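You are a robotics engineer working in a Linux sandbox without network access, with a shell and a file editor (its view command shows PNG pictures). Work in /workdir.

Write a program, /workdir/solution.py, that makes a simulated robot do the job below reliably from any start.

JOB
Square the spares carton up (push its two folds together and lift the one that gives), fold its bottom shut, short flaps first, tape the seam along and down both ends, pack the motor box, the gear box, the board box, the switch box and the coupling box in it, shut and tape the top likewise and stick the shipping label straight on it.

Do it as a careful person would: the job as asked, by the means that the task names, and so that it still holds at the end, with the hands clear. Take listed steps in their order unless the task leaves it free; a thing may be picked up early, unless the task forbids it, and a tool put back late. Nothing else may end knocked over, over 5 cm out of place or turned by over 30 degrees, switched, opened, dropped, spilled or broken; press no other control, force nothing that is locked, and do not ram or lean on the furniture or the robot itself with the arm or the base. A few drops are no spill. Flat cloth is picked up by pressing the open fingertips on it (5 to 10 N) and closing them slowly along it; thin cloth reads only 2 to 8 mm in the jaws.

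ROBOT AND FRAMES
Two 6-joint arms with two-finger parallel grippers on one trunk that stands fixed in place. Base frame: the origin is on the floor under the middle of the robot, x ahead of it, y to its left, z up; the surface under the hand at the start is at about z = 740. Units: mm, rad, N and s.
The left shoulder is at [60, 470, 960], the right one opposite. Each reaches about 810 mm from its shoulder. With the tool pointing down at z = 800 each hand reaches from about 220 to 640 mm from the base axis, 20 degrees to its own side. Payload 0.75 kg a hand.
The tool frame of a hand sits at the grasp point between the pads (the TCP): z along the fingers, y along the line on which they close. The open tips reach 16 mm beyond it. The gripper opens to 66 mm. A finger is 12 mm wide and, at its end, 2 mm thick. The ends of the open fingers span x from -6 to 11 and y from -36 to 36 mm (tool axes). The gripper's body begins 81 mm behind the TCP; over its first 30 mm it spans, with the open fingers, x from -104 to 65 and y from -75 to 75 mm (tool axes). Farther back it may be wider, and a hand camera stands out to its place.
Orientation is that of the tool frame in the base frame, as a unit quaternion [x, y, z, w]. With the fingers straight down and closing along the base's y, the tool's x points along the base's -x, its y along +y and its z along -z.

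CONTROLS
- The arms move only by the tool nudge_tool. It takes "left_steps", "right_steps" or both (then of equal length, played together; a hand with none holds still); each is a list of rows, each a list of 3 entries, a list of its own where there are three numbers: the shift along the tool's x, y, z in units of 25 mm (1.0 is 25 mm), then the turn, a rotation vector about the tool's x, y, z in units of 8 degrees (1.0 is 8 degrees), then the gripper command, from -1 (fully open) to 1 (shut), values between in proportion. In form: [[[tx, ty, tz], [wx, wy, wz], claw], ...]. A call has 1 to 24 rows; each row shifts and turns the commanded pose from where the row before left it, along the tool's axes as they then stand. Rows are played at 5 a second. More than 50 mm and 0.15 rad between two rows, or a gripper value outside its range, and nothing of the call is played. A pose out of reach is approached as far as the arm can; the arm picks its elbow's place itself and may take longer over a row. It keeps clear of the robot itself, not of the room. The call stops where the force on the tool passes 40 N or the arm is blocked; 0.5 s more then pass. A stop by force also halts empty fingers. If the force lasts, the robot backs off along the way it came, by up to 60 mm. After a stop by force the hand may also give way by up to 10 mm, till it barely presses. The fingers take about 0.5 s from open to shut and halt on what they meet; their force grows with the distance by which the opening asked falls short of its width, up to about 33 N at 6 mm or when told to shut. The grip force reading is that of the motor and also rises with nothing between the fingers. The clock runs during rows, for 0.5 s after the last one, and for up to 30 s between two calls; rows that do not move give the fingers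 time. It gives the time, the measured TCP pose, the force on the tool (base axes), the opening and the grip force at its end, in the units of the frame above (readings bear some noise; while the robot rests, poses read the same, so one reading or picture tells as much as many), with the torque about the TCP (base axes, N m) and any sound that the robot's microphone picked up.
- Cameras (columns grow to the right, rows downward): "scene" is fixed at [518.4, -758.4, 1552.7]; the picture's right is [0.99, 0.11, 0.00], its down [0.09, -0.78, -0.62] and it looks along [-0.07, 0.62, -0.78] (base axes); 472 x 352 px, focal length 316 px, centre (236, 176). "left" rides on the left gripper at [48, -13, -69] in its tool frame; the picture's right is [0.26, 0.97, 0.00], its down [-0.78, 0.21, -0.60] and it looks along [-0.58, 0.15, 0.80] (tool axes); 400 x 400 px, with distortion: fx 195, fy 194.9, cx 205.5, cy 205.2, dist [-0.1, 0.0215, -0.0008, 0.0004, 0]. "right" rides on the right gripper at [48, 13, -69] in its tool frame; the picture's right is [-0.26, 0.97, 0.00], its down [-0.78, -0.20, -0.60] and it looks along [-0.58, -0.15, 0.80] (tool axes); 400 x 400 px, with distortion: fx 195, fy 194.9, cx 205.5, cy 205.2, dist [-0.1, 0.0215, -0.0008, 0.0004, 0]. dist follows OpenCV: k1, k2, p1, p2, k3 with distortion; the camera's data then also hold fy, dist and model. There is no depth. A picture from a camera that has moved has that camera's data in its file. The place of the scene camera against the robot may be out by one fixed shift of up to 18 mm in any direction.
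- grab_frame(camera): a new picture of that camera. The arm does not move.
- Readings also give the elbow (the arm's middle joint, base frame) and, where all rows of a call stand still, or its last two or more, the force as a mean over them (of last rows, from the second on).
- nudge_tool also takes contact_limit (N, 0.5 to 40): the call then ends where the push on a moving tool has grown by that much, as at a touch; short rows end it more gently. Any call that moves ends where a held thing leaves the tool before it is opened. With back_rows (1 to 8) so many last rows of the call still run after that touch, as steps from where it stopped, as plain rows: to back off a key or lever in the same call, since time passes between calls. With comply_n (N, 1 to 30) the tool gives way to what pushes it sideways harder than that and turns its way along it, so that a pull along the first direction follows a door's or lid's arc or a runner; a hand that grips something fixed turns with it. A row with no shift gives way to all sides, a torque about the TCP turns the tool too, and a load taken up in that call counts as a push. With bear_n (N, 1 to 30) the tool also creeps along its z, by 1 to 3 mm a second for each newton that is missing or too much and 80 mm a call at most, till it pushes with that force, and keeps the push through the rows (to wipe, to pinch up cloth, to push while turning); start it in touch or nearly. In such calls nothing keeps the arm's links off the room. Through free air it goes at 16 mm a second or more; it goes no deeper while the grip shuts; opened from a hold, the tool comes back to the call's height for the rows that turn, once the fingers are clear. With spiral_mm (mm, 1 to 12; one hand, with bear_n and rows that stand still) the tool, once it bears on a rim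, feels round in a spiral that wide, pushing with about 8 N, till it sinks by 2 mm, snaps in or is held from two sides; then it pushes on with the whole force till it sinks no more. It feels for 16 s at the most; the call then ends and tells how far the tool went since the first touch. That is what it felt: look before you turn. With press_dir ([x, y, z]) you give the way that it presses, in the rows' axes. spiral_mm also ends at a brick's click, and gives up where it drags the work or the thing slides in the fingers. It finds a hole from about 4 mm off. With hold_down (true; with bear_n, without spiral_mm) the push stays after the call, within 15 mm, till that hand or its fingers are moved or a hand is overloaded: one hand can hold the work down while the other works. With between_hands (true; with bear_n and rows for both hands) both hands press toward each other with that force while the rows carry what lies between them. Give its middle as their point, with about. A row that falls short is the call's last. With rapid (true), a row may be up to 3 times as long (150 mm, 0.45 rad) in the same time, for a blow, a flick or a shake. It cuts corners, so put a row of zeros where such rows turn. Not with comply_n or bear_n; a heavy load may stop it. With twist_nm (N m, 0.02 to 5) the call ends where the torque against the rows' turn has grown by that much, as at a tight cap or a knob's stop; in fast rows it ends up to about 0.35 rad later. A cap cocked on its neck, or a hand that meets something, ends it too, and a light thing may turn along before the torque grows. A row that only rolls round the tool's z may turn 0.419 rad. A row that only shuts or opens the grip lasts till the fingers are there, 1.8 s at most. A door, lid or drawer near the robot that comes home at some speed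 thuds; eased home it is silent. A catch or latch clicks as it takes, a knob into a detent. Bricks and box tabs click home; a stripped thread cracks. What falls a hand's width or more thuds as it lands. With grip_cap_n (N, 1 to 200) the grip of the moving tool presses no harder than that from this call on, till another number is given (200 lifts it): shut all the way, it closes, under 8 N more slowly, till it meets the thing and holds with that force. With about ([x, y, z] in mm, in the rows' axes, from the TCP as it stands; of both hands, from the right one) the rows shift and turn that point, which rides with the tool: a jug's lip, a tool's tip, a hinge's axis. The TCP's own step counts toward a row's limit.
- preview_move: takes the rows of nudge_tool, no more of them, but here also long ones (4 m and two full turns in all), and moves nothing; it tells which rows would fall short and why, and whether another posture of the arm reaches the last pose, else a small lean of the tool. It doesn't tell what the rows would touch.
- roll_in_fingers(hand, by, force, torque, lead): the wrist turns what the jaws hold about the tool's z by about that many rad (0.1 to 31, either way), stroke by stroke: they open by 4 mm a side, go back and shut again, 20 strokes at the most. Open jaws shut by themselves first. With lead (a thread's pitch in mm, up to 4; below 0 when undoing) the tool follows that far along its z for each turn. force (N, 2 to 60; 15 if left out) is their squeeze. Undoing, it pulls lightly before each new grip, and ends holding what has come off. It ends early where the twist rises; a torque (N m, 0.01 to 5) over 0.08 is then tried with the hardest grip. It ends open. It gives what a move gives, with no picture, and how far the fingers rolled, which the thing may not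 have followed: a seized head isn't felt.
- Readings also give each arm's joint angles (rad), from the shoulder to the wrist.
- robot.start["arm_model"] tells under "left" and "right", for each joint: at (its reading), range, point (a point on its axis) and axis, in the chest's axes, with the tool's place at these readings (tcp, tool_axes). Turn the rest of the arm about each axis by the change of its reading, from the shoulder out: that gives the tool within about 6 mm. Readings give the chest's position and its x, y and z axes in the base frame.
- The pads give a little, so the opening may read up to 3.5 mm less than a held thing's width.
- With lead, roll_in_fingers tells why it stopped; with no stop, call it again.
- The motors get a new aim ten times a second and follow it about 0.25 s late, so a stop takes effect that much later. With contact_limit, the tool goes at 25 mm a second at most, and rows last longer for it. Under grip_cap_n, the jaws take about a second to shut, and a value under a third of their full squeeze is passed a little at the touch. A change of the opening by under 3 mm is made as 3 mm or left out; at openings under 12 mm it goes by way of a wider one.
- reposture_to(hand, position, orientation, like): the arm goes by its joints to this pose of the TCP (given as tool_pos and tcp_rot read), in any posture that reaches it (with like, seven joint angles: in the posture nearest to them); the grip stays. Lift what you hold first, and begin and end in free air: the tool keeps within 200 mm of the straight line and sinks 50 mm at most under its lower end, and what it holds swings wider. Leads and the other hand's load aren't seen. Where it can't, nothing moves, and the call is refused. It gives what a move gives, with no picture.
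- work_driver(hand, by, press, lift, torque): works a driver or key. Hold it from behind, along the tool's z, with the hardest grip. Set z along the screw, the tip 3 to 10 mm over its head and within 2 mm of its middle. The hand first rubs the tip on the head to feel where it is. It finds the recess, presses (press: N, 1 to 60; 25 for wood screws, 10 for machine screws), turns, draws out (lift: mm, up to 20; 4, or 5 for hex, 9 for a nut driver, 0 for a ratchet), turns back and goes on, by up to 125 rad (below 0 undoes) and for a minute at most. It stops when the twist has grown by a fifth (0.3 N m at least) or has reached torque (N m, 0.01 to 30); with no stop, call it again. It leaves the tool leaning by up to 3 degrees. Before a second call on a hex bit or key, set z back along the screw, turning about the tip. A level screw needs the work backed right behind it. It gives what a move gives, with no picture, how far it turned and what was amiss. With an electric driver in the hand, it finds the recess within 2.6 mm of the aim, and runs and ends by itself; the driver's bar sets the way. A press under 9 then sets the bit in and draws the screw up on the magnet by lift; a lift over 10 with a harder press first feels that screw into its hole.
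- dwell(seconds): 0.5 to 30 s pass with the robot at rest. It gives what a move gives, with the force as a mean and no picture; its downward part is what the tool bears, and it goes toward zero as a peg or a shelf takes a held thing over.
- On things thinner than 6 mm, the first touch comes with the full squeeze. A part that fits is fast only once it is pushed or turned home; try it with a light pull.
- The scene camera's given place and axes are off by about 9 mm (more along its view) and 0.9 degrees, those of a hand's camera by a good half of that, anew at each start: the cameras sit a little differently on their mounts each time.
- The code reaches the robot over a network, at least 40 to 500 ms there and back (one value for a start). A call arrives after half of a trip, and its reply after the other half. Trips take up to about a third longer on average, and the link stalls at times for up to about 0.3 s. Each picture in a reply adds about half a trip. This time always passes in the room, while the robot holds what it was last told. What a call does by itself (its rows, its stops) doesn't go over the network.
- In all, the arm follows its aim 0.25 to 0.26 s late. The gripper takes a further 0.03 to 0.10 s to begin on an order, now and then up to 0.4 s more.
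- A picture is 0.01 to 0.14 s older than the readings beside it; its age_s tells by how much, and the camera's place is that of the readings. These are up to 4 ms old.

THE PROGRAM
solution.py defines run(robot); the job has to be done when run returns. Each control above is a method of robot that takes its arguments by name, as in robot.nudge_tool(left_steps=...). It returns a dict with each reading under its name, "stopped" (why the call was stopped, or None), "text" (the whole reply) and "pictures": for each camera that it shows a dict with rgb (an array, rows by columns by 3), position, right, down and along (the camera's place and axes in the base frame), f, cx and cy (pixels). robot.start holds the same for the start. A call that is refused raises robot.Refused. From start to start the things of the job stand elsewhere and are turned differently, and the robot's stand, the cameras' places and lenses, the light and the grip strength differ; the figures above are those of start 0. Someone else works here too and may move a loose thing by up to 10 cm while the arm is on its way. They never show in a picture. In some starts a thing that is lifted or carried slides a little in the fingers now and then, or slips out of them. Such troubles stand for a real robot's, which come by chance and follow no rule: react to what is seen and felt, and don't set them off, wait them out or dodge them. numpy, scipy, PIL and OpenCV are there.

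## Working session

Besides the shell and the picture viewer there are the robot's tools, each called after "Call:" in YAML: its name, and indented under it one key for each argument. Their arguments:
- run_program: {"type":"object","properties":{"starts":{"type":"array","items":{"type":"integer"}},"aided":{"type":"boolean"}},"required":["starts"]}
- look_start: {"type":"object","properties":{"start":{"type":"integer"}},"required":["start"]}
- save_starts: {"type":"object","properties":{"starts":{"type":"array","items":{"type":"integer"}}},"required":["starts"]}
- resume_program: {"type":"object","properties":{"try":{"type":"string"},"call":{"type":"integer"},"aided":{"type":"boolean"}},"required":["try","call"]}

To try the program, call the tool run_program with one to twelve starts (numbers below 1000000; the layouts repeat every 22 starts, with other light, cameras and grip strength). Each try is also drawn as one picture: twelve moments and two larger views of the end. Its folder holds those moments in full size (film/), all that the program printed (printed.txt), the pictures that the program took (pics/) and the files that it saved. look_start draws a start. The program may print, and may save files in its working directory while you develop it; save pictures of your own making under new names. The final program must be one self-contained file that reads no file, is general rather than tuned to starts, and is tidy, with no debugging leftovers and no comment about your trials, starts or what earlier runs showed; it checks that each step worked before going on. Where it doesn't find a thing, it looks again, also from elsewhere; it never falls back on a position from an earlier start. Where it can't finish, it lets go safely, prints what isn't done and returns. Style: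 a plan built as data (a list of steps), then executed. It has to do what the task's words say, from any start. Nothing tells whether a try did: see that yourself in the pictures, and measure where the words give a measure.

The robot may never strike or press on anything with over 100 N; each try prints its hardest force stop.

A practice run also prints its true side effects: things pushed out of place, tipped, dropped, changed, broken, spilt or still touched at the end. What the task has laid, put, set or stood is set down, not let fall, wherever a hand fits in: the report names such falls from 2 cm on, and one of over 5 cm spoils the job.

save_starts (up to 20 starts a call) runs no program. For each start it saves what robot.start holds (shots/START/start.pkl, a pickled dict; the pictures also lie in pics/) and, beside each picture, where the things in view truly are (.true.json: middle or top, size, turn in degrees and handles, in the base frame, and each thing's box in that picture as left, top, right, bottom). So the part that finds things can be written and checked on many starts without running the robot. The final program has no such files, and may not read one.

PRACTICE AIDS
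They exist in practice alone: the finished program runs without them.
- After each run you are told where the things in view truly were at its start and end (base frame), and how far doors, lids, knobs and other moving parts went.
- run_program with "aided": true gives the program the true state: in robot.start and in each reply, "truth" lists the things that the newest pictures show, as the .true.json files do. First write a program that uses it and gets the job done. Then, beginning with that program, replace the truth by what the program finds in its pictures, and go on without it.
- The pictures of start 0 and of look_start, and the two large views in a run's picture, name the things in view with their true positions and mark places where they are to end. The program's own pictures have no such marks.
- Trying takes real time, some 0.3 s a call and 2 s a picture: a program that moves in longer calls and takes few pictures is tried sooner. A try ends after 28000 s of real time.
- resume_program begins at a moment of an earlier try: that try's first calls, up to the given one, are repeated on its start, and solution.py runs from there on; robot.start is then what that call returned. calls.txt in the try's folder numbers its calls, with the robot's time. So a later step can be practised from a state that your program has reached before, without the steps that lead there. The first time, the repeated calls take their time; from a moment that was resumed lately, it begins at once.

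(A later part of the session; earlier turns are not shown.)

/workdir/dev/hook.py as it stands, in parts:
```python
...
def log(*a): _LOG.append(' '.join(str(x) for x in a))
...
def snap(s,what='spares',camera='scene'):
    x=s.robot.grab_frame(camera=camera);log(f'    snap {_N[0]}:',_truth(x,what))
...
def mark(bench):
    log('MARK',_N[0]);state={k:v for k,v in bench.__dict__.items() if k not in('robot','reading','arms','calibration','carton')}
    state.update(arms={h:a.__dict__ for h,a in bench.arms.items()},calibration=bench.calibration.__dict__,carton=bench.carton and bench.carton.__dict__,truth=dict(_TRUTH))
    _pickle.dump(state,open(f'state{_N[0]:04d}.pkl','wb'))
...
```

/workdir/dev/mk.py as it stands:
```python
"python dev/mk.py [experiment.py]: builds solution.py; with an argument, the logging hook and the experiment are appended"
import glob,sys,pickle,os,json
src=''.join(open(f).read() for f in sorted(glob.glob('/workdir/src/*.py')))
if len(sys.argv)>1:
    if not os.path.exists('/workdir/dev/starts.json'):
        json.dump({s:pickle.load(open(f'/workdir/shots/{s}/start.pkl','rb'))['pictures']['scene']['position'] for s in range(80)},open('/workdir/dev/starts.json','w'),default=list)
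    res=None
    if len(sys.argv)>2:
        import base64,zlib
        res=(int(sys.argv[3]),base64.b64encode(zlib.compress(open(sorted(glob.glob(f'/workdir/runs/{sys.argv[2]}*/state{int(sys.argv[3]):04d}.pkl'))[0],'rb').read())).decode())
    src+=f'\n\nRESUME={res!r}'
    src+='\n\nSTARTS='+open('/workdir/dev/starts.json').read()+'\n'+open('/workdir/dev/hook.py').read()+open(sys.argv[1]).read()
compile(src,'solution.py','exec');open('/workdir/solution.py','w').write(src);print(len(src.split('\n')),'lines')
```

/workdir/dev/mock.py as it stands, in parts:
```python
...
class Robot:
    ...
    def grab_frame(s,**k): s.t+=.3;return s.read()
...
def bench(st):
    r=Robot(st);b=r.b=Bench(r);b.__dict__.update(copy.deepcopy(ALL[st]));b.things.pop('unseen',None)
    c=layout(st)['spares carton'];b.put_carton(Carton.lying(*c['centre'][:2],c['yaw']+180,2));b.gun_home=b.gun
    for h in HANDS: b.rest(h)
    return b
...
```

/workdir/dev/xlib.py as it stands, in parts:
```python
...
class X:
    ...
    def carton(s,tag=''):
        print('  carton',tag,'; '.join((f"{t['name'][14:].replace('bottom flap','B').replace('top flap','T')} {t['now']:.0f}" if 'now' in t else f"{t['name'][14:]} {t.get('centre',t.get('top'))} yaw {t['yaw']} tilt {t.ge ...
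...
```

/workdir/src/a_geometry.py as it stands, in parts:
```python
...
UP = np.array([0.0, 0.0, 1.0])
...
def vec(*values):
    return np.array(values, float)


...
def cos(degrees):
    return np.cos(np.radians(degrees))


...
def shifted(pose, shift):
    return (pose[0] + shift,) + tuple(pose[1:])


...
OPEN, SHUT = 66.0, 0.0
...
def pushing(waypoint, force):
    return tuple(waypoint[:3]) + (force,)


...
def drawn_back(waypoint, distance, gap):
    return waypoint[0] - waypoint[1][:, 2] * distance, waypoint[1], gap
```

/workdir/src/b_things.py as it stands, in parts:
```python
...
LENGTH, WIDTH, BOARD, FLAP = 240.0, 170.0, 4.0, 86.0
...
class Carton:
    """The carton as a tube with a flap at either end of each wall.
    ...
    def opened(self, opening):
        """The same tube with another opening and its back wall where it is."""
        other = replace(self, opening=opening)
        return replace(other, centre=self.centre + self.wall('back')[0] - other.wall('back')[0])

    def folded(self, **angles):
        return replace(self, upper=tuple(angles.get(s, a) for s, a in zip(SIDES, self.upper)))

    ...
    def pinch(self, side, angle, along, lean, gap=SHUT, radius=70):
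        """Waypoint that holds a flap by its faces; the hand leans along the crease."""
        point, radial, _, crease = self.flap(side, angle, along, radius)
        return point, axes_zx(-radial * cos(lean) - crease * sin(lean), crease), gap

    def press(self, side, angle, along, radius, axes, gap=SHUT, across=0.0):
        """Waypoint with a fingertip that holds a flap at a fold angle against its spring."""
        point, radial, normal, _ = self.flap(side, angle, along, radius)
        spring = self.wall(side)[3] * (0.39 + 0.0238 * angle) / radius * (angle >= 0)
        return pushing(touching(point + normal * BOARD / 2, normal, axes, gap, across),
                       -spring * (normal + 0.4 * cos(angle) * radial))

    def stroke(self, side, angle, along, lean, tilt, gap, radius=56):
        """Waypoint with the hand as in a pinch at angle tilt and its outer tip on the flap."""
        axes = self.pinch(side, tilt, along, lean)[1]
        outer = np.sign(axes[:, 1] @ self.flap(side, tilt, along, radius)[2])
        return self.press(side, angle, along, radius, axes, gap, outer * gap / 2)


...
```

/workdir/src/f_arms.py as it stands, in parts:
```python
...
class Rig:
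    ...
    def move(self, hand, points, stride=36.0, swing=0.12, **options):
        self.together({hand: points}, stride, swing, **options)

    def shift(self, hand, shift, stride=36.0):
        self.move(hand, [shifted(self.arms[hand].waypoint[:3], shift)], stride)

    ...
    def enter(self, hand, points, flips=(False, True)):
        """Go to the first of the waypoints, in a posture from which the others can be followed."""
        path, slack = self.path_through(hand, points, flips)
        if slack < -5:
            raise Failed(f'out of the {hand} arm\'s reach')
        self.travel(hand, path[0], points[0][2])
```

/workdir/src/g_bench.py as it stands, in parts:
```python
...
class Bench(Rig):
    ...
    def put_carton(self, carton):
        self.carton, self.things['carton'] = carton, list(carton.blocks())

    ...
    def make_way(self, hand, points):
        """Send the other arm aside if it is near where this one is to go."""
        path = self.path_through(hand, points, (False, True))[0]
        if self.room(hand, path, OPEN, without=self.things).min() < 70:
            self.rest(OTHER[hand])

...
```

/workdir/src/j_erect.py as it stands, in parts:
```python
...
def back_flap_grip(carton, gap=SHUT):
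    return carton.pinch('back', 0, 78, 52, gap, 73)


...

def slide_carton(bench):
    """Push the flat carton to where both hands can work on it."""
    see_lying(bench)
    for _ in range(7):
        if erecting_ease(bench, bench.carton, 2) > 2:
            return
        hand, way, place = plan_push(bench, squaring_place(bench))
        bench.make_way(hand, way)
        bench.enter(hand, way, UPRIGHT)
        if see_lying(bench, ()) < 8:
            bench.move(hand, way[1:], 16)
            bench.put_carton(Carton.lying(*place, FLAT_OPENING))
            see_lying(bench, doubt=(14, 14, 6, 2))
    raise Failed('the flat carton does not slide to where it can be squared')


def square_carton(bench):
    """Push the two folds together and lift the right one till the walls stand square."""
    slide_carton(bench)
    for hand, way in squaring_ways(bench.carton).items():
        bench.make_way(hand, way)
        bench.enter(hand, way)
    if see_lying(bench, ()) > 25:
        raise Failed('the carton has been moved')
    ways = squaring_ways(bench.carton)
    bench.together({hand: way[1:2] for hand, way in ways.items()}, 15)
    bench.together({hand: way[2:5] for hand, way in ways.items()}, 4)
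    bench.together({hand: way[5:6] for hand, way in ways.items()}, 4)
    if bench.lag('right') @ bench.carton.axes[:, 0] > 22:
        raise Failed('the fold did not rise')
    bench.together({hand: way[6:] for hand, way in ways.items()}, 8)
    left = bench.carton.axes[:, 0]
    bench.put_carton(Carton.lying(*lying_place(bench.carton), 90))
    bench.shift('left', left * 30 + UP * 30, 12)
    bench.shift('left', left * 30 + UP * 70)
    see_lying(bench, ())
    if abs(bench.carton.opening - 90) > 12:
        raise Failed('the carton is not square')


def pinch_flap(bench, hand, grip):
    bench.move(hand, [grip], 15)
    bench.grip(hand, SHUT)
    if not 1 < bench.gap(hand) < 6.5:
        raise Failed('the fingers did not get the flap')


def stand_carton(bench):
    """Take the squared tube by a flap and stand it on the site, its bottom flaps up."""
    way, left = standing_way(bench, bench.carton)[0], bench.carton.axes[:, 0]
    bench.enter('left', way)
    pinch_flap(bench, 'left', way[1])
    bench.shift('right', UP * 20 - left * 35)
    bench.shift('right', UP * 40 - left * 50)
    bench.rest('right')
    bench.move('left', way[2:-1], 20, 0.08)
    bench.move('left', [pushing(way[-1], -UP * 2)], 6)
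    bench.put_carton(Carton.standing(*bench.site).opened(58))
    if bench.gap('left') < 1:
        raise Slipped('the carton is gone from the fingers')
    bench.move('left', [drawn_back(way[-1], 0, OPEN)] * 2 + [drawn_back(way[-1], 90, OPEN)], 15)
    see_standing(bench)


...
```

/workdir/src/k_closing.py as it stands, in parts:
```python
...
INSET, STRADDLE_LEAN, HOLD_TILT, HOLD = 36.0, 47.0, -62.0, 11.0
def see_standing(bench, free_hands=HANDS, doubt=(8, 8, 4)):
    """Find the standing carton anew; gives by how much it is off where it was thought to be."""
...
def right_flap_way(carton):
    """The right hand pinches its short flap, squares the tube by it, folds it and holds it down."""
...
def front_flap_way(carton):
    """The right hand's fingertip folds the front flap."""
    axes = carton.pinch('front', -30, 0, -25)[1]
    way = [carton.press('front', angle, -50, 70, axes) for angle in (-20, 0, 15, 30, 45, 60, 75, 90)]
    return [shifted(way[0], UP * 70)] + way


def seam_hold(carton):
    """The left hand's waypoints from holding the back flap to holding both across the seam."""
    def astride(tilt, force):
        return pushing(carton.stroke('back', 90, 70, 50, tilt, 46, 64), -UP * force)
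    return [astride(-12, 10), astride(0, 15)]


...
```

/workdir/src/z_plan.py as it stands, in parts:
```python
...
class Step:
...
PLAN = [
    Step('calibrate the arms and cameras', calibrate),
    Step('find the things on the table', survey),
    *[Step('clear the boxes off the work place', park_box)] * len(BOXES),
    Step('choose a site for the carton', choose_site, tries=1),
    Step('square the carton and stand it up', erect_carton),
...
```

View /workdir/v/a.png

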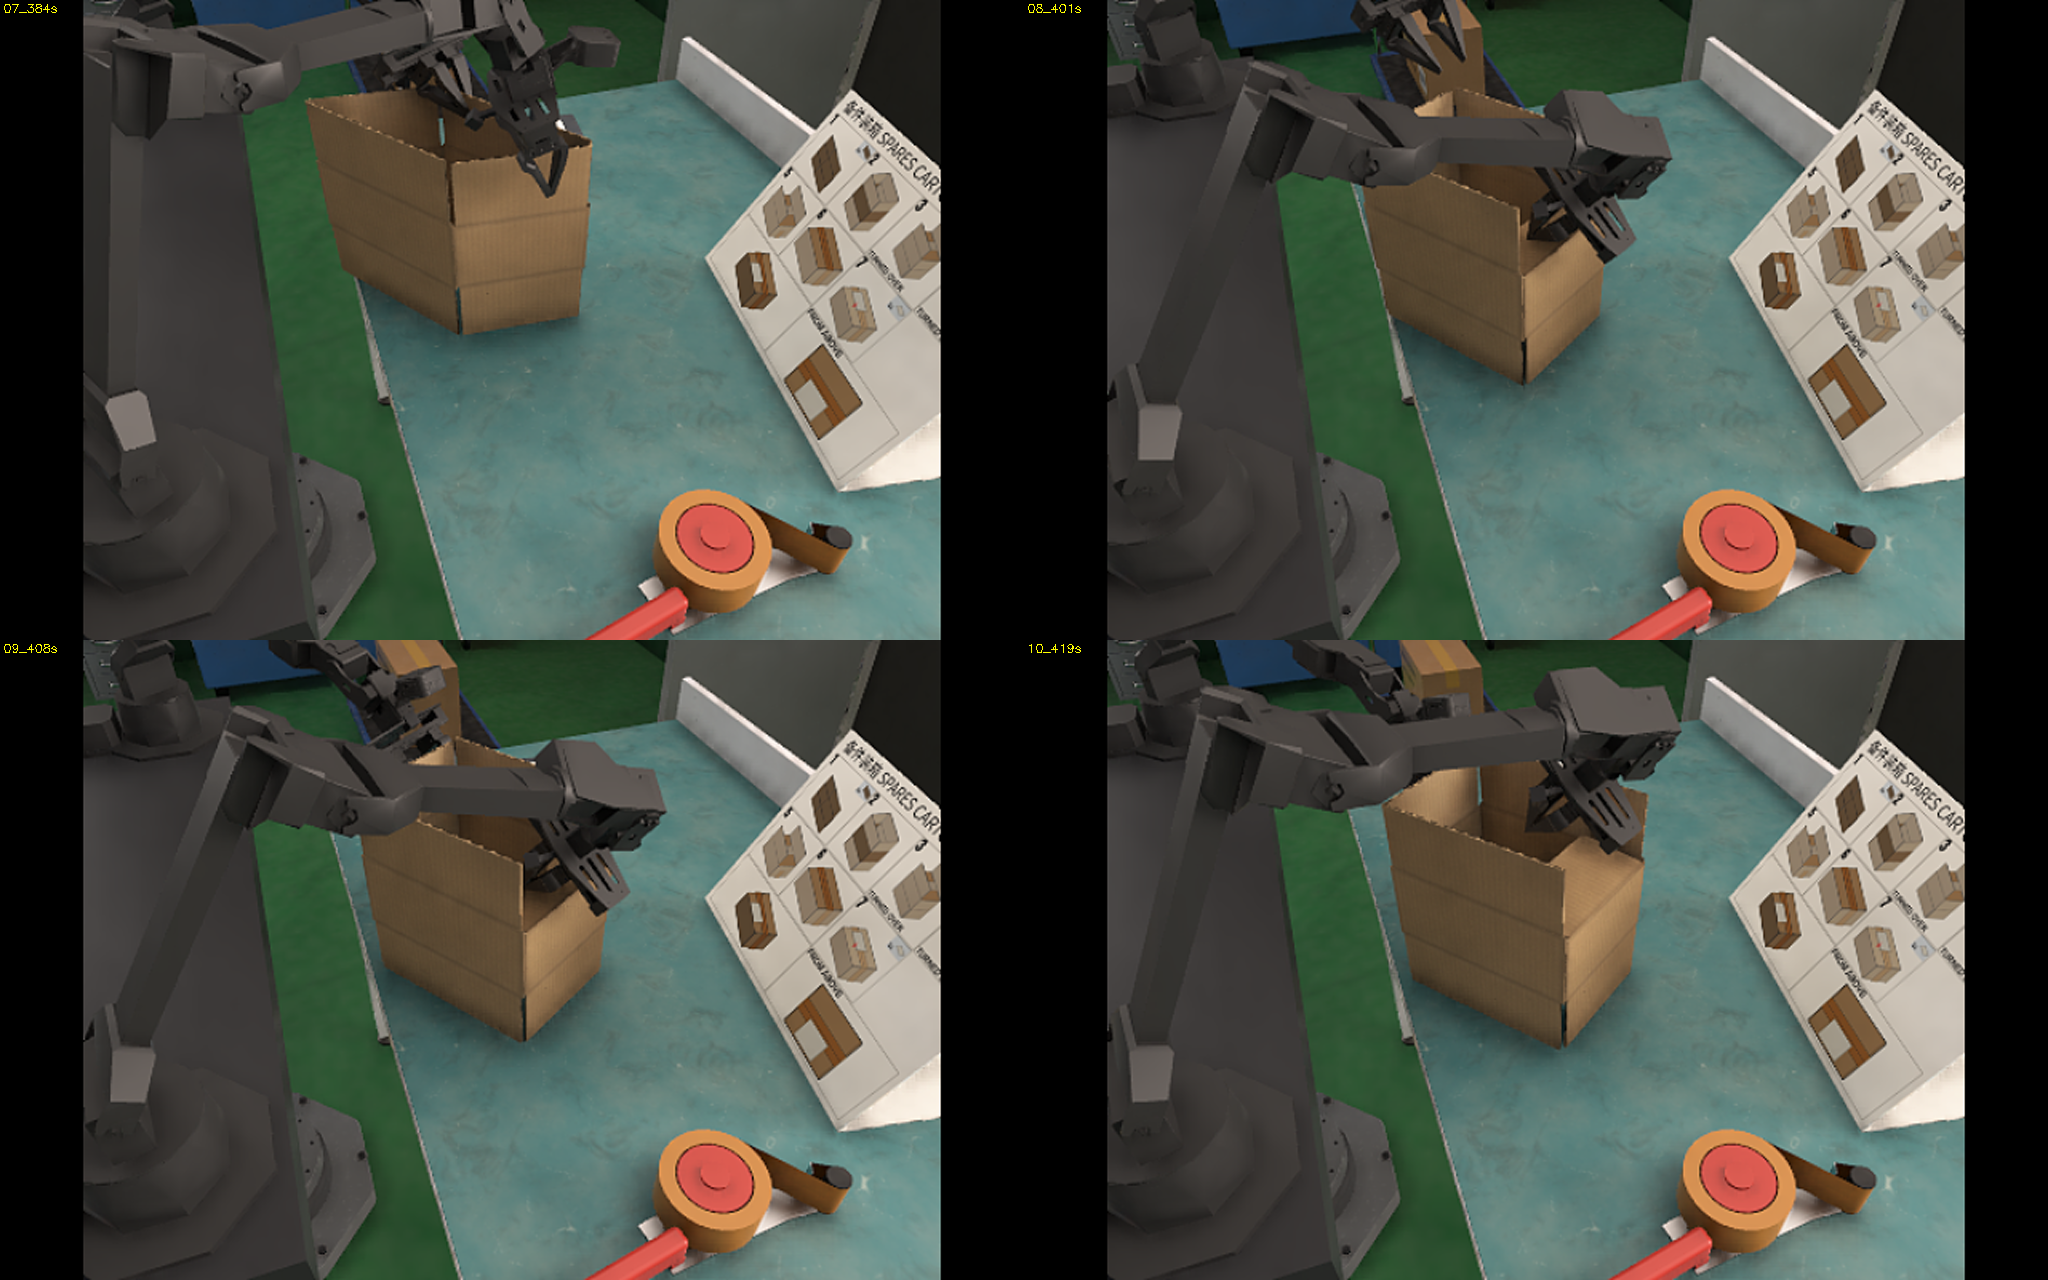

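```bash
cd /workdir && cat > dev/x3.py <<'EOF'
SNAP|={'square_carton','stand_carton','slide_carton'}
V=dict(spring=.4,clear=8,inset=36)
def experiment(start):
    V.update({0:{},2:{},4:dict(clear=15),10:dict(clear=15),15:dict(spring=1,clear=15),16:dict(spring=.7,clear=15),21:dict(clear=15,inset=44),12:dict(clear=12,inset=42)}.get(start,{}));log(V)
_press0=Carton.press
def _press(s,*a,**k):
    w=_press0(s,*a,**k);return pushing(w,w[3]*V['spring'])
Carton.press=_press
def left_flaps_way(carton):
    def straddle(short, roll, share=1.0):
        axes = carton.pinch('back', roll, 0, STRADDLE_LEAN)[1]
        gap = V['inset'] * cos(roll) + 8+(V['clear']-8)*max(0,1-roll/30)
        inner = np.sign(axes[:, 1] @ carton.axes[:, 1])
        point = carton.press('left', short, V['inset'] - WIDTH / 2 - 2, 46, axes, gap, inner * gap / 2)
        return pushing(point, point[3] * share)
    start = straddle(-25, 0)
    way = [shifted(start, carton.axes @ vec(15, 0, 70)), start]
    way += [straddle(short, 0) for short in (0, 15, 30, 45, 60, 75, 92)]
    way += [straddle(92, roll, share) for roll, share in ((15, 1), (30, 1), (43, 0.8), (55, 0.5))]
    return way + [carton.stroke('back', angle, 70, 45, tilt, gap, radius)
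                  for angle, tilt, gap, radius in (
                      (50, 48, 26, 54), (58, 35, 36, 56), (68, 15, 42, 58), (80, 0, 42, 60),
                      (90, -8, 30, 62), (90, -12, SHUT, 62))]
def steps(b,h,way,cuts,stride,swing=.12,cam=None):
    for i,j in zip(cuts,cuts[1:]):
        b.move(h,way[i:j],stride,swing);snap(b)
        if cam: b.robot.grab_frame(camera=cam)
def shut_flaps(bench):
    see_standing(bench)
    hold = back_flap_grip(bench.carton, OPEN)
    way = [drawn_back(hold, 70, OPEN), hold] + left_flaps_way(bench.carton.opened(90))
    bench.make_way('left', way)
    bench.enter('left', way)
    bench.enter('right', right_flap_way(bench.carton))
    see_standing(bench, ())
    hold, way = back_flap_grip(bench.carton, OPEN), right_flap_way(bench.carton)
    pinch_flap(bench, 'left', hold)
    bench.move('left', [pushing(back_flap_grip(bench.carton), -UP * 6)], 8)
    pinch_flap(bench, 'right', way[1]);snap(bench)
    steps(bench,'right',way,(2,5),10,.06)
    steps(bench,'right',way,(5,10,14,len(way)),7,.07)
    bench.put_carton(bench.carton.opened(90).folded(right=90))
    bench.move('left', [drawn_back(hold, 0, 44)] * 2 + [drawn_back(hold, 85, 44)], 20)
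    see_standing(bench, ());mark(bench)
    way = left_flaps_way(bench.carton)
    steps(bench,'left',way,(0,2),25,cam='left')
    steps(bench,'left',way,(2,4,6,9),7,cam='left')
    steps(bench,'left',way,(9,10,11,13),7,.06,cam='left')
    steps(bench,'left',way,(13,15,17,19),7,.07,cam='left')
    bench.put_carton(bench.carton.folded(left=90, back=90))
    bench.shift('right', bench.carton.axes @ vec(0, 8, 60), 15)
    see_standing(bench, ());mark(bench)
    way = front_flap_way(bench.carton)
    bench.enter('right', way)
    bench.move('right', way[1:2], 20)
    steps(bench,'right',way,(2,4,6,9),8)
    bench.put_carton(bench.carton.folded(front=90))
    steps(bench,'left',seam_hold(bench.carton),(0,1,2),7,.06,cam='left')
    bench.shift('right', UP * 20, 8)
    bench.shift('right', UP * 70)
    see_standing(bench, ())
PLAN[-1]=Step('shut',shut_flaps,tries=1)
EOF
python dev/mk.py dev/x3.py
```

```text
2239 lines
```

Call:
run_program:
  starts: [0,2,4,10,15,16,21,12]
  aided: true

```text
start 0: the program ran to its end; ended at 430 s after 226 calls; force stops 0; side effects: none; picture: runs/066_start0/film.png
truly, at the start (base frame, mm): spares carton middle [420.0, -255.0, 742.0], turned -71.0 degrees; motor box middle [376.0, -40.0, 763.0], turned -94.0 degrees; spares carton inside top [378.0, -269.0, 828.0], turned -71.0 degrees; gear box middle [441.0, 102.0, 756.0], turned 21.0 degrees; board box middle [501.0, -26.0, 751.0], turned -78.0 degrees; switch box middle [379.0, 196.0, 753.0], turned 48.0 degrees; coupling box middle [593.0, -156.0, 755.0], turned 106.0 degrees; shipping label middle [557.0, 163.0, 815.0], turned -75.0 degrees; spares carton left bottom flap middle [323.0, -251.0, 749.0], turned to 0.0 degrees (shut 90.0, open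 0.0); spares carton left wall middle [408.0, -221.0, 749.0], turned to 2.0 degrees (shut 90.0, open 0.0); spares carton front bottom flap middle [331.0, -286.0, 742.0], turned to 0.0 degrees (shut 90.0, open 0.0); spares carton left top flap middle [493.0, -192.0, 749.0], turned to 0.0 degrees (shut 90.0, open 0.0); spares carton front top flap middle [508.0, -223.0, 742.0], turned to 0.0 degrees (shut 90.0, open 0.0); spares carton back bottom flap middle [388.0, -446.0, 752.0], turned to 0.0 degrees (shut 90.0, open 0.0); spares carton back wall middle [476.0, -415.0, 752.0], turned to 178.0 degrees (shut 90.0, open 0.0); label feeder middle [582.0, 169.0, 777.0], turned -75.0 degrees
truly, at the end (base frame, mm): spares carton middle [390.0, -297.0, 876.0], turned -58.0 degrees; motor box middle [370.0, -794.0, 763.0], turned 134.0 degrees; spares carton inside top [464.0, -250.0, 921.0], turned -58.0 degrees; gear box middle [479.0, -904.0, 756.0], turned -46.0 degrees; board box middle [369.0, -915.0, 751.0], turned -145.0 degrees; switch box middle [642.0, -774.0, 753.0], turned -28.0 degrees; coupling box middle [492.0, -776.0, 755.0], turned 145.0 degrees; shipping label middle [557.0, 163.0, 815.0], turned -75.0 degrees; spares carton front bottom flap middle [389.0, -297.0, 970.0], turned to -1.4 degrees (shut 90.0, open 0.0); spares carton right bottom flap middle [509.0, -319.0, 929.0], turned to 82.0 degrees (shut 90.0, open 0.0); spares carton right wall middle [530.0, -356.0, 876.0], turned to 87.8 degrees (shut 90.0, open 0.0); red tape gun middle [524.0, -646.0, 769.0], turned 10.0 degrees; spares carton back bottom flap middle [540.0, -210.0, 970.0], turned to 0.9 degrees (shut 90.0, open 0.0); spares carton right top flap middle [530.0, -356.0,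 787.0], turned to 0.0 degrees (shut 90.0, open 0.0); spares carton front top flap middle [391.0, -296.0, 783.0], turned to 1.3 degrees (shut 90.0, open 0.0); spares carton left bottom flap middle [401.0, -151.0, 966.0], turned to 1.4 degrees (shut 90.0, open 0.0)
truly, parts that move: spares carton left bottom flap turns from 90 (shut) to 0 (open) degrees: 0 at the start, -0.7 to 3.6 on the way, 1.4 at the end; spares carton left wall turns from 90 (shut) to 0 (open) degrees: 2 at the start, 2 to 88.9 on the way, 87.8 at the end; spares carton front bottom flap turns from 90 (shut) to 0 (open) degrees: 0 at the start, -3.7 to 0 on the way, -1.4 at the end; spares carton left top flap turns from 90 (shut) to 0 (open) degrees: 0 at the start, -1.4 to 0 on the way, -1.3 at the end; spares carton front top flap turns from 90 (shut) to 0 (open) degrees: 0 at the start, 0 to 2.9 on the way, 1.3 at the end; spares carton back bottom flap turns from 90 (shut) to 0 (open) degrees: 0 at the start, -1.7 to 1.4 on the way, 0.9 at the end; spares carton back wall turns from 90 (shut) to 0 (open) degrees: 178 at the start, 88.3 to 178 on the way, 92.2 at the end; spares carton back top flap turns from 90 (shut) to 0 (open) degrees: 0 at the start, -2.4 to 0.4 on the way, 0.1 at the end
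trouble in "shut": the carton does not show where or as it should be
not done: shut

start 2: the program ran to its end; ended at 384 s after 245 calls; force stops 0; side effects: none; picture: runs/066_start2/film.png
truly, at the start (base frame, mm): spares carton middle [418.0, -255.0, 742.0], turned -84.0 degrees; motor box middle [485.0, -36.0, 763.0], turned -76.0 degrees; spares carton inside top [374.0, -259.0, 828.0], turned -84.0 degrees; gear box middle [635.0, -163.0, 756.0], turned -6.0 degrees; board box middle [395.0, 72.0, 751.0], turned 154.0 degrees; switch box middle [413.0, 210.0, 753.0], turned -140.0 degrees; coupling box middle [579.0, -52.0, 755.0], turned -180.0 degrees; shipping label middle [656.0, 139.0, 815.0], turned -99.0 degrees; spares carton back wall middle [435.0, -424.0, 752.0], turned to 178.0 degrees (shut 90.0, open 0.0); spares carton back bottom flap middle [342.0, -433.0, 752.0], turned to 0.0 degrees (shut 90.0, open 0.0); spares carton right wall middle [438.0, -459.0, 745.0], turned to 2.0 degrees (shut 90.0, open 0.0); spares carton back top flap middle [528.0, -415.0, 752.0], turned to 0.0 degrees (shut 90.0, open 0.0); spares carton right bottom flap middle [349.0, -468.0, 745.0], turned to -0.0 degrees (shut 90.0, open 0.0); spares carton right top flap middle [528.0, -450.0, 745.0], turned to -0.0 degrees (shut 90.0, open 0.0); spares carton front bottom flap middle [325.0, -264.0, 742.0], turned to 0.0 degrees (shut 90.0, open 0.0); spares carton left wall middle [415.0, -220.0, 749.0], turned to 2.0 degrees (shut 90.0, open 0.0)
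truly, at the end (base frame, mm): spares carton middle [494.0, -291.0, 876.0], turned -48.0 degrees; motor box middle [379.0, -790.0, 763.0], turned -45.0 degrees; spares carton inside top [558.0, -233.0, 921.0], turned -48.0 degrees; shipping label middle [656.0, 139.0, 815.0], turned -99.0 degrees; spares carton left wall middle [479.0, -146.0, 876.0], turned to 86.6 degrees (shut 90.0, open 0.0); spares carton front bottom flap middle [494.0, -291.0, 970.0], turned to 0.5 degrees (shut 90.0, open 0.0); spares carton left top flap middle [479.0, -146.0, 787.0], turned to -0.6 degrees (shut 90.0, open 0.0); spares carton left bottom flap middle [480.0, -147.0, 966.0], turned to 1.3 degrees (shut 90.0, open 0.0); spares carton right bottom flap middle [619.0, -297.0, 943.0], turned to 62.7 degrees (shut 90.0, open 0.0); spares carton front top flap middle [494.0, -291.0, 783.0], turned to 1.1 degrees (shut 90.0, open 0.0); spares carton back bottom flap middle [630.0, -181.0, 970.0], turned to -2.0 degrees (shut 90.0, open 0.0); spares carton back wall middle [629.0, -182.0, 876.0], turned to 93.4 degrees (shut 90.0, open 0.0); spares carton back top flap middle [628.0, -182.0, 783.0], turned to 0.6 degrees (shut 90.0, open 0.0); spares carton right wall middle [643.0, -327.0, 876.0], turned to 86.6 degrees (shut 90.0, open 0.0); spares carton right top flap middle [643.0, -326.0, 787.0], turned to 0.9 degrees (shut 90.0, open 0.0); label feeder middle [681.0, 135.0, 777.0], turned -99.0 degrees
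truly, parts that move: spares carton back wall turns from 90 (shut) to 0 (open) degrees: 178 at the start, 88 to 178 on the way, 93.4 at the end; spares carton back bottom flap turns from 90 (shut) to 0 (open) degrees: 0 at the start, -2 to 1.7 on the way, -2 at the end; spares carton right wall turns from 90 (shut) to 0 (open) degrees: 2 at the start, 2 to 92 on the way, 86.6 at the end; spares carton back top flap turns from 90 (shut) to 0 (open) degrees: 0 at the start, -2.7 to 11.6 on the way, 0.6 at the end; spares carton right bottom flap turns from 90 (shut) to 0 (open) degrees: -0 at the start, -1.7 to 105.3 on the way, 62.7 at the end; spares carton right top flap turns from 90 (shut) to 0 (open) degrees: -0 at the start, -0 to 0.9 on the way, 0.9 at the end; spares carton front bottom flap turns from 90 (shut) to 0 (open) degrees: 0 at the start, -4.5 to 1.8 on the way, 0.5 at the end; spares carton left wall turns from 90 (shut) to 0 (open) degrees: 2 at the start, 2 to 89.8 on the way, 86.6 at the end
done

start 4: the program ran to its end; ended at 373 s after 216 calls; force stops 0; side effects: none; picture: runs/066_start4/film.png
truly, at the start (base frame, mm): motor box middle [366.0, 66.0, 763.0], turned -66.0 degrees; spares carton inside top [379.0, -215.0, 828.0], turned -82.0 degrees; gear box middle [658.0, -119.0, 756.0], turned -44.0 degrees; board box middle [392.0, 218.0, 751.0], turned -75.0 degrees; switch box middle [505.0, 132.0, 753.0], turned 95.0 degrees; coupling box middle [521.0, -26.0, 755.0], turned -32.0 degrees; shipping label middle [674.0, 164.0, 815.0], turned -112.0 degrees; spares carton back bottom flap middle [353.0, -390.0, 752.0], turned to 0.0 degrees (shut 90.0, open 0.0); spares carton front bottom flap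 middle [330.0, -222.0, 742.0], turned to 0.0 degrees (shut 90.0, open 0.0); spares carton left bottom flap middle [329.0, -186.0, 749.0], turned to 0.0 degrees (shut 90.0, open 0.0); spares carton back wall middle [446.0, -378.0, 752.0], turned to 178.0 degrees (shut 90.0, open 0.0); spares carton left wall middle [418.0, -174.0, 749.0], turned to 2.0 degrees (shut 90.0, open 0.0); spares carton back top flap middle [539.0, -365.0, 752.0], turned to 0.0 degrees (shut 90.0, open 0.0); spares carton front top flap middle [516.0, -197.0, 742.0], turned to 0.0 degrees (shut 90.0, open 0.0); spares carton left top flap middle [508.0, -162.0, 749.0], turned to 0.0 degrees (shut 90.0, open 0.0)
truly, at the end (base frame, mm): spares carton middle [348.0, -131.0, 876.0], turned -54.0 degrees; motor box middle [377.0, -748.0, 763.0], turned -41.0 degrees; gear box middle [497.0, -730.0, 756.0], turned 149.0 degrees; board box middle [600.0, -726.0, 751.0], turned 155.0 degrees; switch box middle [471.0, -822.0, 753.0], turned -41.0 degrees; coupling box middle [379.0, -864.0, 755.0], turned -51.0 degrees; shipping label middle [674.0, 164.0, 815.0], turned -112.0 degrees; spares carton right bottom flap middle [504.0, -236.0, 966.0], turned to -0.1 degrees (shut 90.0, open 0.0); spares carton front bottom flap middle [348.0, -131.0, 970.0], turned to 0.0 degrees (shut 90.0, open 0.0); spares carton right wall middle [504.0, -235.0, 876.0], turned to 50.6 degrees (shut 90.0, open 0.0); spares carton back bottom flap middle [521.0, -140.0, 970.0], turned to -0.1 degrees (shut 90.0, open 0.0); spares carton right top flap middle [504.0, -235.0, 787.0], turned to 0.1 degrees (shut 90.0, open 0.0); spares carton back wall middle [521.0, -140.0, 876.0], turned to 129.4 degrees (shut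 90.0, open 0.0); red tape gun middle [524.0, -596.0, 769.0], turned 10.0 degrees; spares carton left bottom flap middle [365.0, -37.0, 966.0], turned to 1.4 degrees (shut 90.0, open 0.0); spares carton front top flap middle [350.0, -131.0, 783.0], turned to 1.9 degrees (shut 90.0, open 0.0)
truly, parts that move: spares carton back bottom flap turns from 90 (shut) to 0 (open) degrees: 0 at the start, -1.9 to 0.6 on the way, -0.1 at the end; spares carton front bottom flap turns from 90 (shut) to 0 (open) degrees: 0 at the start, 0 to 0 on the way, 0 at the end; spares carton left bottom flap turns from 90 (shut) to 0 (open) degrees: 0 at the start, 0 to 1.5 on the way, 1.4 at the end; spares carton back wall turns from 90 (shut) to 0 (open) degrees: 178 at the start, 88.7 to 178 on the way, 129.4 at the end; spares carton left wall turns from 90 (shut) to 0 (open) degrees: 2 at the start, 2 to 91.3 on the way, 50.6 at the end; spares carton back top flap turns from 90 (shut) to 0 (open) degrees: 0 at the start, 0 to 0.2 on the way, 0.2 at the end; spares carton front top flap turns from 90 (shut) to 0 (open) degrees: 0 at the start, 0 to 1.9 on the way, 1.9 at the end; spares carton left top flap turns from 90 (shut) to 0 (open) degrees: 0 at the start, -1.3 to 0.3 on the way, -1.3 at the end
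trouble in "clear the boxes off the work place": the fingers did not close on the board box
trouble in "clear the boxes off the work place": the board box has been moved
trouble in "square the carton and stand it up": stopped in row 23 (right hand): the arm was blocked; the commanded pose is now the measured one
trouble in "shut": the carton does not show where or as it should be
not done: shut

start 10: the program ran to its end; ended at 448 s after 214 calls; force stops 0; side effects: none; picture: runs/066_start10/film.png
truly, at the start (base frame, mm): motor box middle [339.0, -98.0, 763.0], turned -179.0 degrees; spares carton inside top [396.0, -348.0, 828.0], turned -88.0 degrees; gear box middle [313.0, 3.0, 756.0], turned -173.0 degrees; board box middle [432.0, 84.0, 751.0], turned -177.0 degrees; switch box middle [493.0, -148.0, 753.0], turned 160.0 degrees; coupling box middle [488.0, -22.0, 755.0], turned 150.0 degrees; shipping label middle [652.0, -105.0, 815.0], turned -96.0 degrees; spares carton back wall middle [447.0, -516.0, 752.0], turned to 178.0 degrees (shut 90.0, open 0.0); spares carton back bottom flap middle [353.0, -519.0, 752.0], turned to 0.0 degrees (shut 90.0, open 0.0); spares carton left wall middle [439.0, -311.0, 749.0], turned to 2.0 degrees (shut 90.0, open 0.0); spares carton front bottom flap middle [347.0, -350.0, 742.0], turned to 0.0 degrees (shut 90.0, open 0.0); spares carton left bottom flap middle [350.0, -314.0, 749.0], turned to 0.0 degrees (shut 90.0, open 0.0); spares carton back top flap middle [541.0, -513.0, 752.0], turned to 0.0 degrees (shut 90.0, open 0.0); spares carton front top flap middle [535.0, -343.0, 742.0], turned to 0.0 degrees (shut 90.0, open 0.0); spares carton left top flap middle [529.0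, -308.0, 749.0], turned to 0.0 degrees (shut 90.0, open 0.0); leaflet middle [767.0, -541.0, 873.0], turned -91.0 degrees
truly, at the end (base frame, mm): spares carton middle [364.0, -144.0, 876.0], turned -60.0 degrees; motor box middle [319.0, -901.0, 763.0], turned 121.0 degrees; gear box middle [426.0, -887.0, 756.0], turned 131.0 degrees; board box middle [429.0, -995.0, 751.0], turned 126.0 degrees; switch box middle [319.0, -1019.0, 753.0], turned 115.0 degrees; coupling box middle [532.0, -873.0, 755.0], turned 49.0 degrees; shipping label middle [652.0, -105.0, 815.0], turned -96.0 degrees; spares carton right bottom flap middle [510.0, -259.0, 966.0], turned to 0.9 degrees (shut 90.0, open 0.0); spares carton right wall middle [510.0, -260.0, 876.0], turned to 52.7 degrees (shut 90.0, open 0.0); spares carton front bottom flap middle [364.0, -144.0, 970.0], turned to 0.0 degrees (shut 90.0, open 0.0); spares carton back bottom flap middle [536.0, -164.0, 970.0], turned to -0.0 degrees (shut 90.0, open 0.0); spares carton right top flap middle [510.0, -259.0, 787.0], turned to 1.1 degrees (shut 90.0, open 0.0); spares carton back wall middle [536.0, -164.0, 876.0], turned to 127.3 degrees (shut 90.0, open 0.0); spares carton left bottom flap middle [391.0, -49.0, 966.0], turned to 1.0 degrees (shut 90.0, open 0.0); spares carton front top flap middle [365.0, -144.0, 783.0], turned to 1.2 degrees (shut 90.0, open 0.0)
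truly, parts that move: spares carton back wall turns from 90 (shut) to 0 (open) degrees: 178 at the start, 88.5 to 178 on the way, 127.3 at the end; spares carton back bottom flap turns from 90 (shut) to 0 (open) degrees: 0 at the start, -1.9 to 1.5 on the way, -0 at the end; spares carton left wall turns from 90 (shut) to 0 (open) degrees: 2 at the start, 2 to 91.5 on the way, 52.7 at the end; spares carton front bottom flap turns from 90 (shut) to 0 (open) degrees: 0 at the start, 0 to 0.1 on the way, 0 at the end; spares carton left bottom flap turns from 90 (shut) to 0 (open) degrees: 0 at the start, 0 to 1 on the way, 1 at the end; spares carton back top flap turns from 90 (shut) to 0 (open) degrees: 0 at the start, 0 to 0.1 on the way, 0.1 at the end; spares carton front top flap turns from 90 (shut) to 0 (open) degrees: 0 at the start, 0 to 1.5 on the way, 1.2 at the end; spares carton left top flap turns from 90 (shut) to 0 (open) degrees: 0 at the start, -1.3 to 0.4 on the way, -1.3 at the end
trouble in "square the carton and stand it up": the carton does not show where or as it should be
trouble in "square the carton and stand it up": the carton does not show where or as it should be
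trouble in "shut": the carton does not show where or as it should be
not done: shut

start 15: the program ran to its end; ended at 479 s after 259 calls; force stops 1, the hardest at 44 N; side effects: none; picture: runs/066_start15/film.png
truly, at the start (base frame, mm): spares carton middle [361.0, -123.0, 742.0], turned -69.0 degrees; motor box middle [486.0, 218.0, 763.0], turned -83.0 degrees; spares carton inside top [320.0, -139.0, 828.0], turned -69.0 degrees; gear box middle [387.0, 188.0, 756.0], turned -2.0 degrees; board box middle [570.0, -48.0, 751.0], turned -55.0 degrees; switch box middle [480.0, 101.0, 753.0], turned 37.0 degrees; coupling box middle [348.0, 74.0, 755.0], turned -76.0 degrees; shipping label middle [608.0, 135.0, 815.0], turned -68.0 degrees; spares carton left bottom flap middle [265.0, -122.0, 749.0], turned to 0.0 degrees (shut 90.0, open 0.0); spares carton left wall middle [349.0, -90.0, 749.0], turned to 2.0 degrees (shut 90.0, open 0.0); spares carton front bottom flap middle [274.0, -157.0, 742.0], turned to 0.0 degrees (shut 90.0, open 0.0); spares carton left top flap middle [433.0, -58.0, 749.0], turned to 0.0 degrees (shut 90.0, open 0.0); spares carton front top flap middle [449.0, -90.0, 742.0], turned to 0.0 degrees (shut 90.0, open 0.0); spares carton back wall middle [422.0, -282.0, 752.0], turned to 178.0 degrees (shut 90.0, open 0.0); spares carton back bottom flap middle [334.0, -315.0, 752.0], turned to 0.0 degrees (shut 90.0, open 0.0); spares carton back top flap middle [510.0, -248.0, 752.0], turned to 0.0 degrees (shut 90.0, open 0.0)
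truly, at the end (base frame, mm): spares carton middle [391.0, -294.0, 876.0], turned -61.0 degrees; motor box middle [505.0, -783.0, 763.0], turned 145.0 degrees; spares carton inside top [468.0, -252.0, 921.0], turned -61.0 degrees; gear box middle [432.0, -842.0, 756.0], turned -47.0 degrees; board box middle [326.0, -856.0, 751.0], turned -56.0 degrees; switch box middle [433.0, -735.0, 753.0], turned 54.0 degrees; coupling box middle [326.0, -747.0, 755.0], turned -48.0 degrees; shipping label middle [608.0, 135.0, 815.0], turned -68.0 degrees; spares carton front bottom flap middle [392.0, -293.0, 970.0], turned to 1.2 degrees (shut 90.0, open 0.0); spares carton right bottom flap middle [511.0, -329.0, 943.0], turned to 62.1 degrees (shut 90.0, open 0.0); spares carton right wall middle [528.0, -363.0, 876.0], turned to 86.9 degrees (shut 90.0, open 0.0); spares carton back bottom flap middle [549.0, -218.0, 970.0], turned to -1.2 degrees (shut 90.0, open 0.0); spares carton left bottom flap middle [412.0, -150.0, 966.0], turned to 1.3 degrees (shut 90.0, open 0.0); spares carton front top flap middle [393.0, -293.0, 783.0], turned to 1.8 degrees (shut 90.0, open 0.0); spares carton back wall middle [548.0, -219.0, 876.0], turned to 93.1 degrees (shut 90.0, open 0.0); spares carton right top flap middle [528.0, -363.0, 787.0], turned to 0.1 degrees (shut 90.0, open 0.0)
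truly, parts that move: spares carton left bottom flap turns from 90 (shut) to 0 (open) degrees: 0 at the start, -5.6 to 6.1 on the way, 1.3 at the end; spares carton left wall turns from 90 (shut) to 0 (open) degrees: 2 at the start, 2 to 92.7 on the way, 86.9 at the end; spares carton front bottom flap turns from 90 (shut) to 0 (open) degrees: 0 at the start, -0.6 to 1.8 on the way, 1.2 at the end; spares carton left top flap turns from 90 (shut) to 0 (open) degrees: 0 at the start, -1.2 to 0 on the way, -1.1 at the end; spares carton front top flap turns from 90 (shut) to 0 (open) degrees: 0 at the start, 0 to 2.7 on the way, 1.8 at the end; spares carton back wall turns from 90 (shut) to 0 (open) degrees: 178 at the start, 87.3 to 178 on the way, 93.1 at the end; spares carton back bottom flap turns from 90 (shut) to 0 (open) degrees: 0 at the start, -1.7 to 1.4 on the way, -1.2 at the end; spares carton back top flap turns from 90 (shut) to 0 (open) degrees: 0 at the start, -7.3 to 0.1 on the way, -0.8 at the end
trouble in "shut": stopped in row 9 (right hand): the force on the tool passed its limit at 44 N (the readings are from after the stop); the commanded
not done: shut

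start 16: the program ran to its end; ended at 237 s after 130 calls; force stops 0; side effects: none; picture: runs/066_start16/film.png
truly, at the start (base frame, mm): motor box middle [425.0, 81.0, 763.0], turned 68.0 degrees; spares carton inside top [458.0, -168.0, 828.0], turned -89.0 degrees; gear box middle [441.0, 279.0, 756.0], turned -73.0 degrees; board box middle [565.0, 140.0, 751.0], turned -166.0 degrees; switch box middle [673.0, -172.0, 753.0], turned 74.0 degrees; coupling box middle [540.0, 42.0, 755.0], turned -25.0 degrees; shipping label middle [696.0, 148.0, 815.0], turned -91.0 degrees; spares carton front bottom flap middle [409.0, -169.0, 742.0], turned to 0.0 degrees (shut 90.0, open 0.0); spares carton left bottom flap middle [413.0, -134.0, 749.0], turned to 0.0 degrees (shut 90.0, open 0.0); spares carton back bottom flap middle [412.0, -339.0, 752.0], turned to 0.0 degrees (shut 90.0, open 0.0); spares carton left wall middle [502.0, -133.0, 749.0], turned to 2.0 degrees (shut 90.0, open 0.0); spares carton back wall middle [506.0, -338.0, 752.0], turned to 178.0 degrees (shut 90.0, open 0.0); spares carton left top flap middle [592.0, -131.0, 749.0], turned to 0.0 degrees (shut 90.0, open 0.0); spares carton front top flap middle [597.0, -166.0, 742.0], turned to 0.0 degrees (shut 90.0, open 0.0); spares carton back top flap middle [599.0, -336.0, 752.0], turned to 0.0 degrees (shut 90.0, open 0.0)
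truly, at the end (base frame, mm): motor box middle [417.0, -692.0, 763.0], turned 149.0 degrees; spares carton inside top [458.0, -168.0, 828.0], turned -89.0 degrees; gear box middle [526.0, -795.0, 756.0], turned 145.0 degrees; board box middle [539.0, -688.0, 751.0], turned -25.0 degrees; switch box middle [673.0, -172.0, 753.0], turned 74.0 degrees; coupling box middle [418.0, -796.0, 755.0], turned -41.0 degrees; shipping label middle [696.0, 148.0, 815.0], turned -91.0 degrees; spares carton back bottom flap middle [412.0, -339.0, 752.0], turned to 0.0 degrees (shut 90.0, open 0.0); spares carton back wall middle [506.0, -338.0, 752.0], turned to 178.0 degrees (shut 90.0, open 0.0); red tape gun middle [574.0, -546.0, 769.0], turned 10.0 degrees; spares carton back top flap middle [599.0, -336.0, 752.0], turned to 0.0 degrees (shut 90.0, open 0.0)
truly, parts that move: spares carton front bottom flap turns from 90 (shut) to 0 (open) degrees: 0 at the start, 0 to 0 on the way, 0 at the end; spares carton left bottom flap turns from 90 (shut) to 0 (open) degrees: 0 at the start, 0 to 0 on the way, 0 at the end; spares carton back bottom flap turns from 90 (shut) to 0 (open) degrees: 0 at the start, 0 to 0 on the way, 0 at the end; spares carton left wall turns from 90 (shut) to 0 (open) degrees: 2 at the start, 2 to 2 on the way, 2 at the end; spares carton back wall turns from 90 (shut) to 0 (open) degrees: 178 at the start, 178 to 178 on the way, 178 at the end; spares carton left top flap turns from 90 (shut) to 0 (open) degrees: 0 at the start, 0 to 0 on the way, 0 at the end; spares carton front top flap turns from 90 (shut) to 0 (open) degrees: 0 at the start, 0 to 0 on the way, 0 at the end; spares carton back top flap turns from 90 (shut) to 0 (open) degrees: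 0 at the start, 0 to 0 on the way, 0 at the end
trouble in "clear the boxes off the work place": the gear box was not where it had been
trouble in "clear the boxes off the work place": out of reach: switch box
trouble in "clear the boxes off the work place": out of reach: switch box
trouble in "clear the boxes off the work place": out of reach: switch box
not done: clear the boxes off the work place; choose a site for the carton; square the carton and stand it up; shut

start 21: the program ran to its end; ended at 369 s after 196 calls; force stops 1, the hardest at 41 N; side effects: none; picture: runs/066_start21/film.png
truly, at the start (base frame, mm): spares carton middle [520.0, -334.0, 742.0], turned -109.0 degrees; motor box middle [305.0, -135.0, 763.0], turned -134.0 degrees; spares carton inside top [478.0, -319.0, 828.0], turned -109.0 degrees; gear box middle [332.0, 9.0, 756.0], turned -134.0 degrees; board box middle [401.0, -93.0, 751.0], turned -84.0 degrees; switch box middle [521.0, -59.0, 753.0], turned 125.0 degrees; coupling box middle [456.0, 71.0, 755.0], turned -150.0 degrees; shipping label middle [637.0, -69.0, 815.0], turned -73.0 degrees; spares carton back bottom flap middle [376.0, -464.0, 752.0], turned to 0.0 degrees (shut 90.0, open 0.0); spares carton front bottom flap middle [431.0, -303.0, 742.0], turned to 0.0 degrees (shut 90.0, open 0.0); spares carton left bottom flap middle [446.0, -272.0, 749.0], turned to 0.0 degrees (shut 90.0, open 0.0); spares carton back wall middle [465.0, -495.0, 752.0], turned to 178.0 degrees (shut 90.0, open 0.0); spares carton left wall middle [531.0, -301.0, 749.0], turned to 2.0 degrees (shut 90.0, open 0.0); spares carton right wall middle [454.0, -528.0, 745.0], turned to 2.0 degrees (shut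 90.0, open 0.0); label feeder middle [661.0, -61.0, 777.0], turned -73.0 degrees; spares carton back top flap middle [554.0, -525.0, 752.0], turned to 0.0 degrees (shut 90.0, open 0.0)
truly, at the end (base frame, mm): spares carton middle [361.0, -223.0, 876.0], turned -57.0 degrees; motor box middle [323.0, -897.0, 763.0], turned 121.0 degrees; spares carton inside top [434.0, -176.0, 921.0], turned -57.0 degrees; gear box middle [370.0, -996.0, 756.0], turned 120.0 degrees; board box middle [419.0, -876.0, 751.0], turned 131.0 degrees; switch box middle [529.0, -913.0, 753.0], turned 47.0 degrees; coupling box middle [470.0, -992.0, 755.0], turned 129.0 degrees; shipping label middle [637.0, -69.0, 815.0], turned -73.0 degrees; red tape gun middle [474.0, -746.0, 769.0], turned 10.0 degrees
truly, parts that move: spares carton back bottom flap turns from 90 (shut) to 0 (open) degrees: 0 at the start, -2.5 to 2.2 on the way, -2.5 at the end; spares carton front bottom flap turns from 90 (shut) to 0 (open) degrees: 0 at the start, 0 to 0.3 on the way, 0.3 at the end; spares carton left bottom flap turns from 90 (shut) to 0 (open) degrees: 0 at the start, 0 to 1.1 on the way, 1.1 at the end; spares carton back wall turns from 90 (shut) to 0 (open) degrees: 178 at the start, 86.7 to 178 on the way, 100.2 at the end; spares carton left wall turns from 90 (shut) to 0 (open) degrees: 2 at the start, 2 to 93.3 on the way, 79.8 at the end; spares carton right wall turns from 90 (shut) to 0 (open) degrees: 2 at the start, 2 to 93.3 on the way, 79.8 at the end; spares carton back top flap turns from 90 (shut) to 0 (open) degrees: 0 at the start, -5 to 0.5 on the way, -0.8 at the end; spares carton front top flap turns from 90 (shut) to 0 (open) degrees: 0 at the start, 0 to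 1.5 on the way, 1.5 at the end
trouble in "clear the boxes off the work place": the gear box has been moved
trouble in "clear the boxes off the work place": the fingers did not get round the switch box
trouble in "clear the boxes off the work place": the switch box was not where it had been
trouble in "shut": stopped in row 12 (right hand): the force on the tool passed its limit at 41 N (the readings are from after the stop); the commande
not done: shut

start 12: the program ran to its end; ended at 307 s after 139 calls; force stops 0; side effects: none; picture: runs/066_start12/film.png
truly, at the start (base frame, mm): spares carton middle [479.0, -377.0, 742.0], turned -70.0 degrees; motor box middle [422.0, 10.0, 763.0], turned 102.0 degrees; spares carton inside top [437.0, -392.0, 828.0], turned -70.0 degrees; gear box middle [318.0, -182.0, 756.0], turned 165.0 degrees; board box middle [559.0, -172.0, 751.0], turned -40.0 degrees; switch box middle [353.0, 148.0, 753.0], turned -114.0 degrees; coupling box middle [430.0, -146.0, 755.0], turned -5.0 degrees; shipping label middle [542.0, -45.0, 815.0], turned -78.0 degrees; label feeder middle [567.0, -40.0, 777.0], turned -78.0 degrees; spares carton left bottom flap middle [382.0, -375.0, 749.0], turned to 0.0 degrees (shut 90.0, open 0.0); spares carton front bottom flap middle [391.0, -409.0, 742.0], turned to 0.0 degrees (shut 90.0, open 0.0); spares carton left wall middle [467.0, -344.0, 749.0], turned to 2.0 degrees (shut 90.0, open 0.0); spares carton back bottom flap middle [450.0, -568.0, 752.0], turned to 0.0 degrees (shut 90.0, open 0.0); spares carton left top flap middle [551.0, -312.0, 749.0], turned to 0.0 degrees (shut 90.0, open 0.0); spares carton back wall middle [538.0, -536.0, 752.0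], turned to 178.0 degrees (shut 90.0, open 0.0); spares carton front top flap middle [567.0, -344.0, 742.0], turned to 0.0 degrees (shut 90.0, open 0.0)
truly, at the end (base frame, mm): motor box middle [431.0, -990.0, 763.0], turned -54.0 degrees; spares carton inside top [437.0, -392.0, 828.0], turned -70.0 degrees; switch box middle [538.0, -889.0, 753.0], turned 139.0 degrees; shipping label middle [542.0, -45.0, 815.0], turned -78.0 degrees; spares carton left bottom flap middle [382.0, -375.0, 749.0], turned to 0.0 degrees (shut 90.0, open 0.0); spares carton front bottom flap middle [391.0, -409.0, 742.0], turned to 0.0 degrees (shut 90.0, open 0.0); spares carton left wall middle [467.0, -344.0, 749.0], turned to 2.0 degrees (shut 90.0, open 0.0); spares carton back bottom flap middle [450.0, -568.0, 752.0], turned to 0.0 degrees (shut 90.0, open 0.0); spares carton back wall middle [538.0, -536.0, 752.0], turned to 178.0 degrees (shut 90.0, open 0.0); spares carton left top flap middle [551.0, -312.0, 749.0], turned to 0.0 degrees (shut 90.0, open 0.0); spares carton front top flap middle [567.0, -344.0, 742.0], turned to 0.0 degrees (shut 90.0, open 0.0); spares carton back top flap middle [626.0, -503.0, 752.0], turned to 0.0 degrees (shut 90.0, open 0.0)
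truly, parts that move: spares carton left bottom flap turns from 90 (shut) to 0 (open) degrees: 0 at the start, 0 to 0 on the way, 0 at the end; spares carton front bottom flap turns from 90 (shut) to 0 (open) degrees: 0 at the start, 0 to 0 on the way, 0 at the end; spares carton left wall turns from 90 (shut) to 0 (open) degrees: 2 at the start, 2 to 2 on the way, 2 at the end; spares carton back bottom flap turns from 90 (shut) to 0 (open) degrees: 0 at the start, 0 to 0 on the way, 0 at the end; spares carton left top flap turns from 90 (shut) to 0 (open) degrees: 0 at the start, 0 to 0 on the way, 0 at the end; spares carton back wall turns from 90 (shut) to 0 (open) degrees: 178 at the start, 178 to 178 on the way, 178 at the end; spares carton front top flap turns from 90 (shut) to 0 (open) degrees: 0 at the start, 0 to 0 on the way, 0 at the end; spares carton back top flap turns from 90 (shut) to 0 (open) degrees: 0 at the start, 0 to 0 on the way, 0 at the end
trouble in "square the carton and stand it up": the carton does not show where or as it should be
trouble in "square the carton and stand it up": the carton does not show where or as it should be
trouble in "square the carton and stand it up": the carton does not show where or as it should be
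not done: square the carton and stand it up; shut
```

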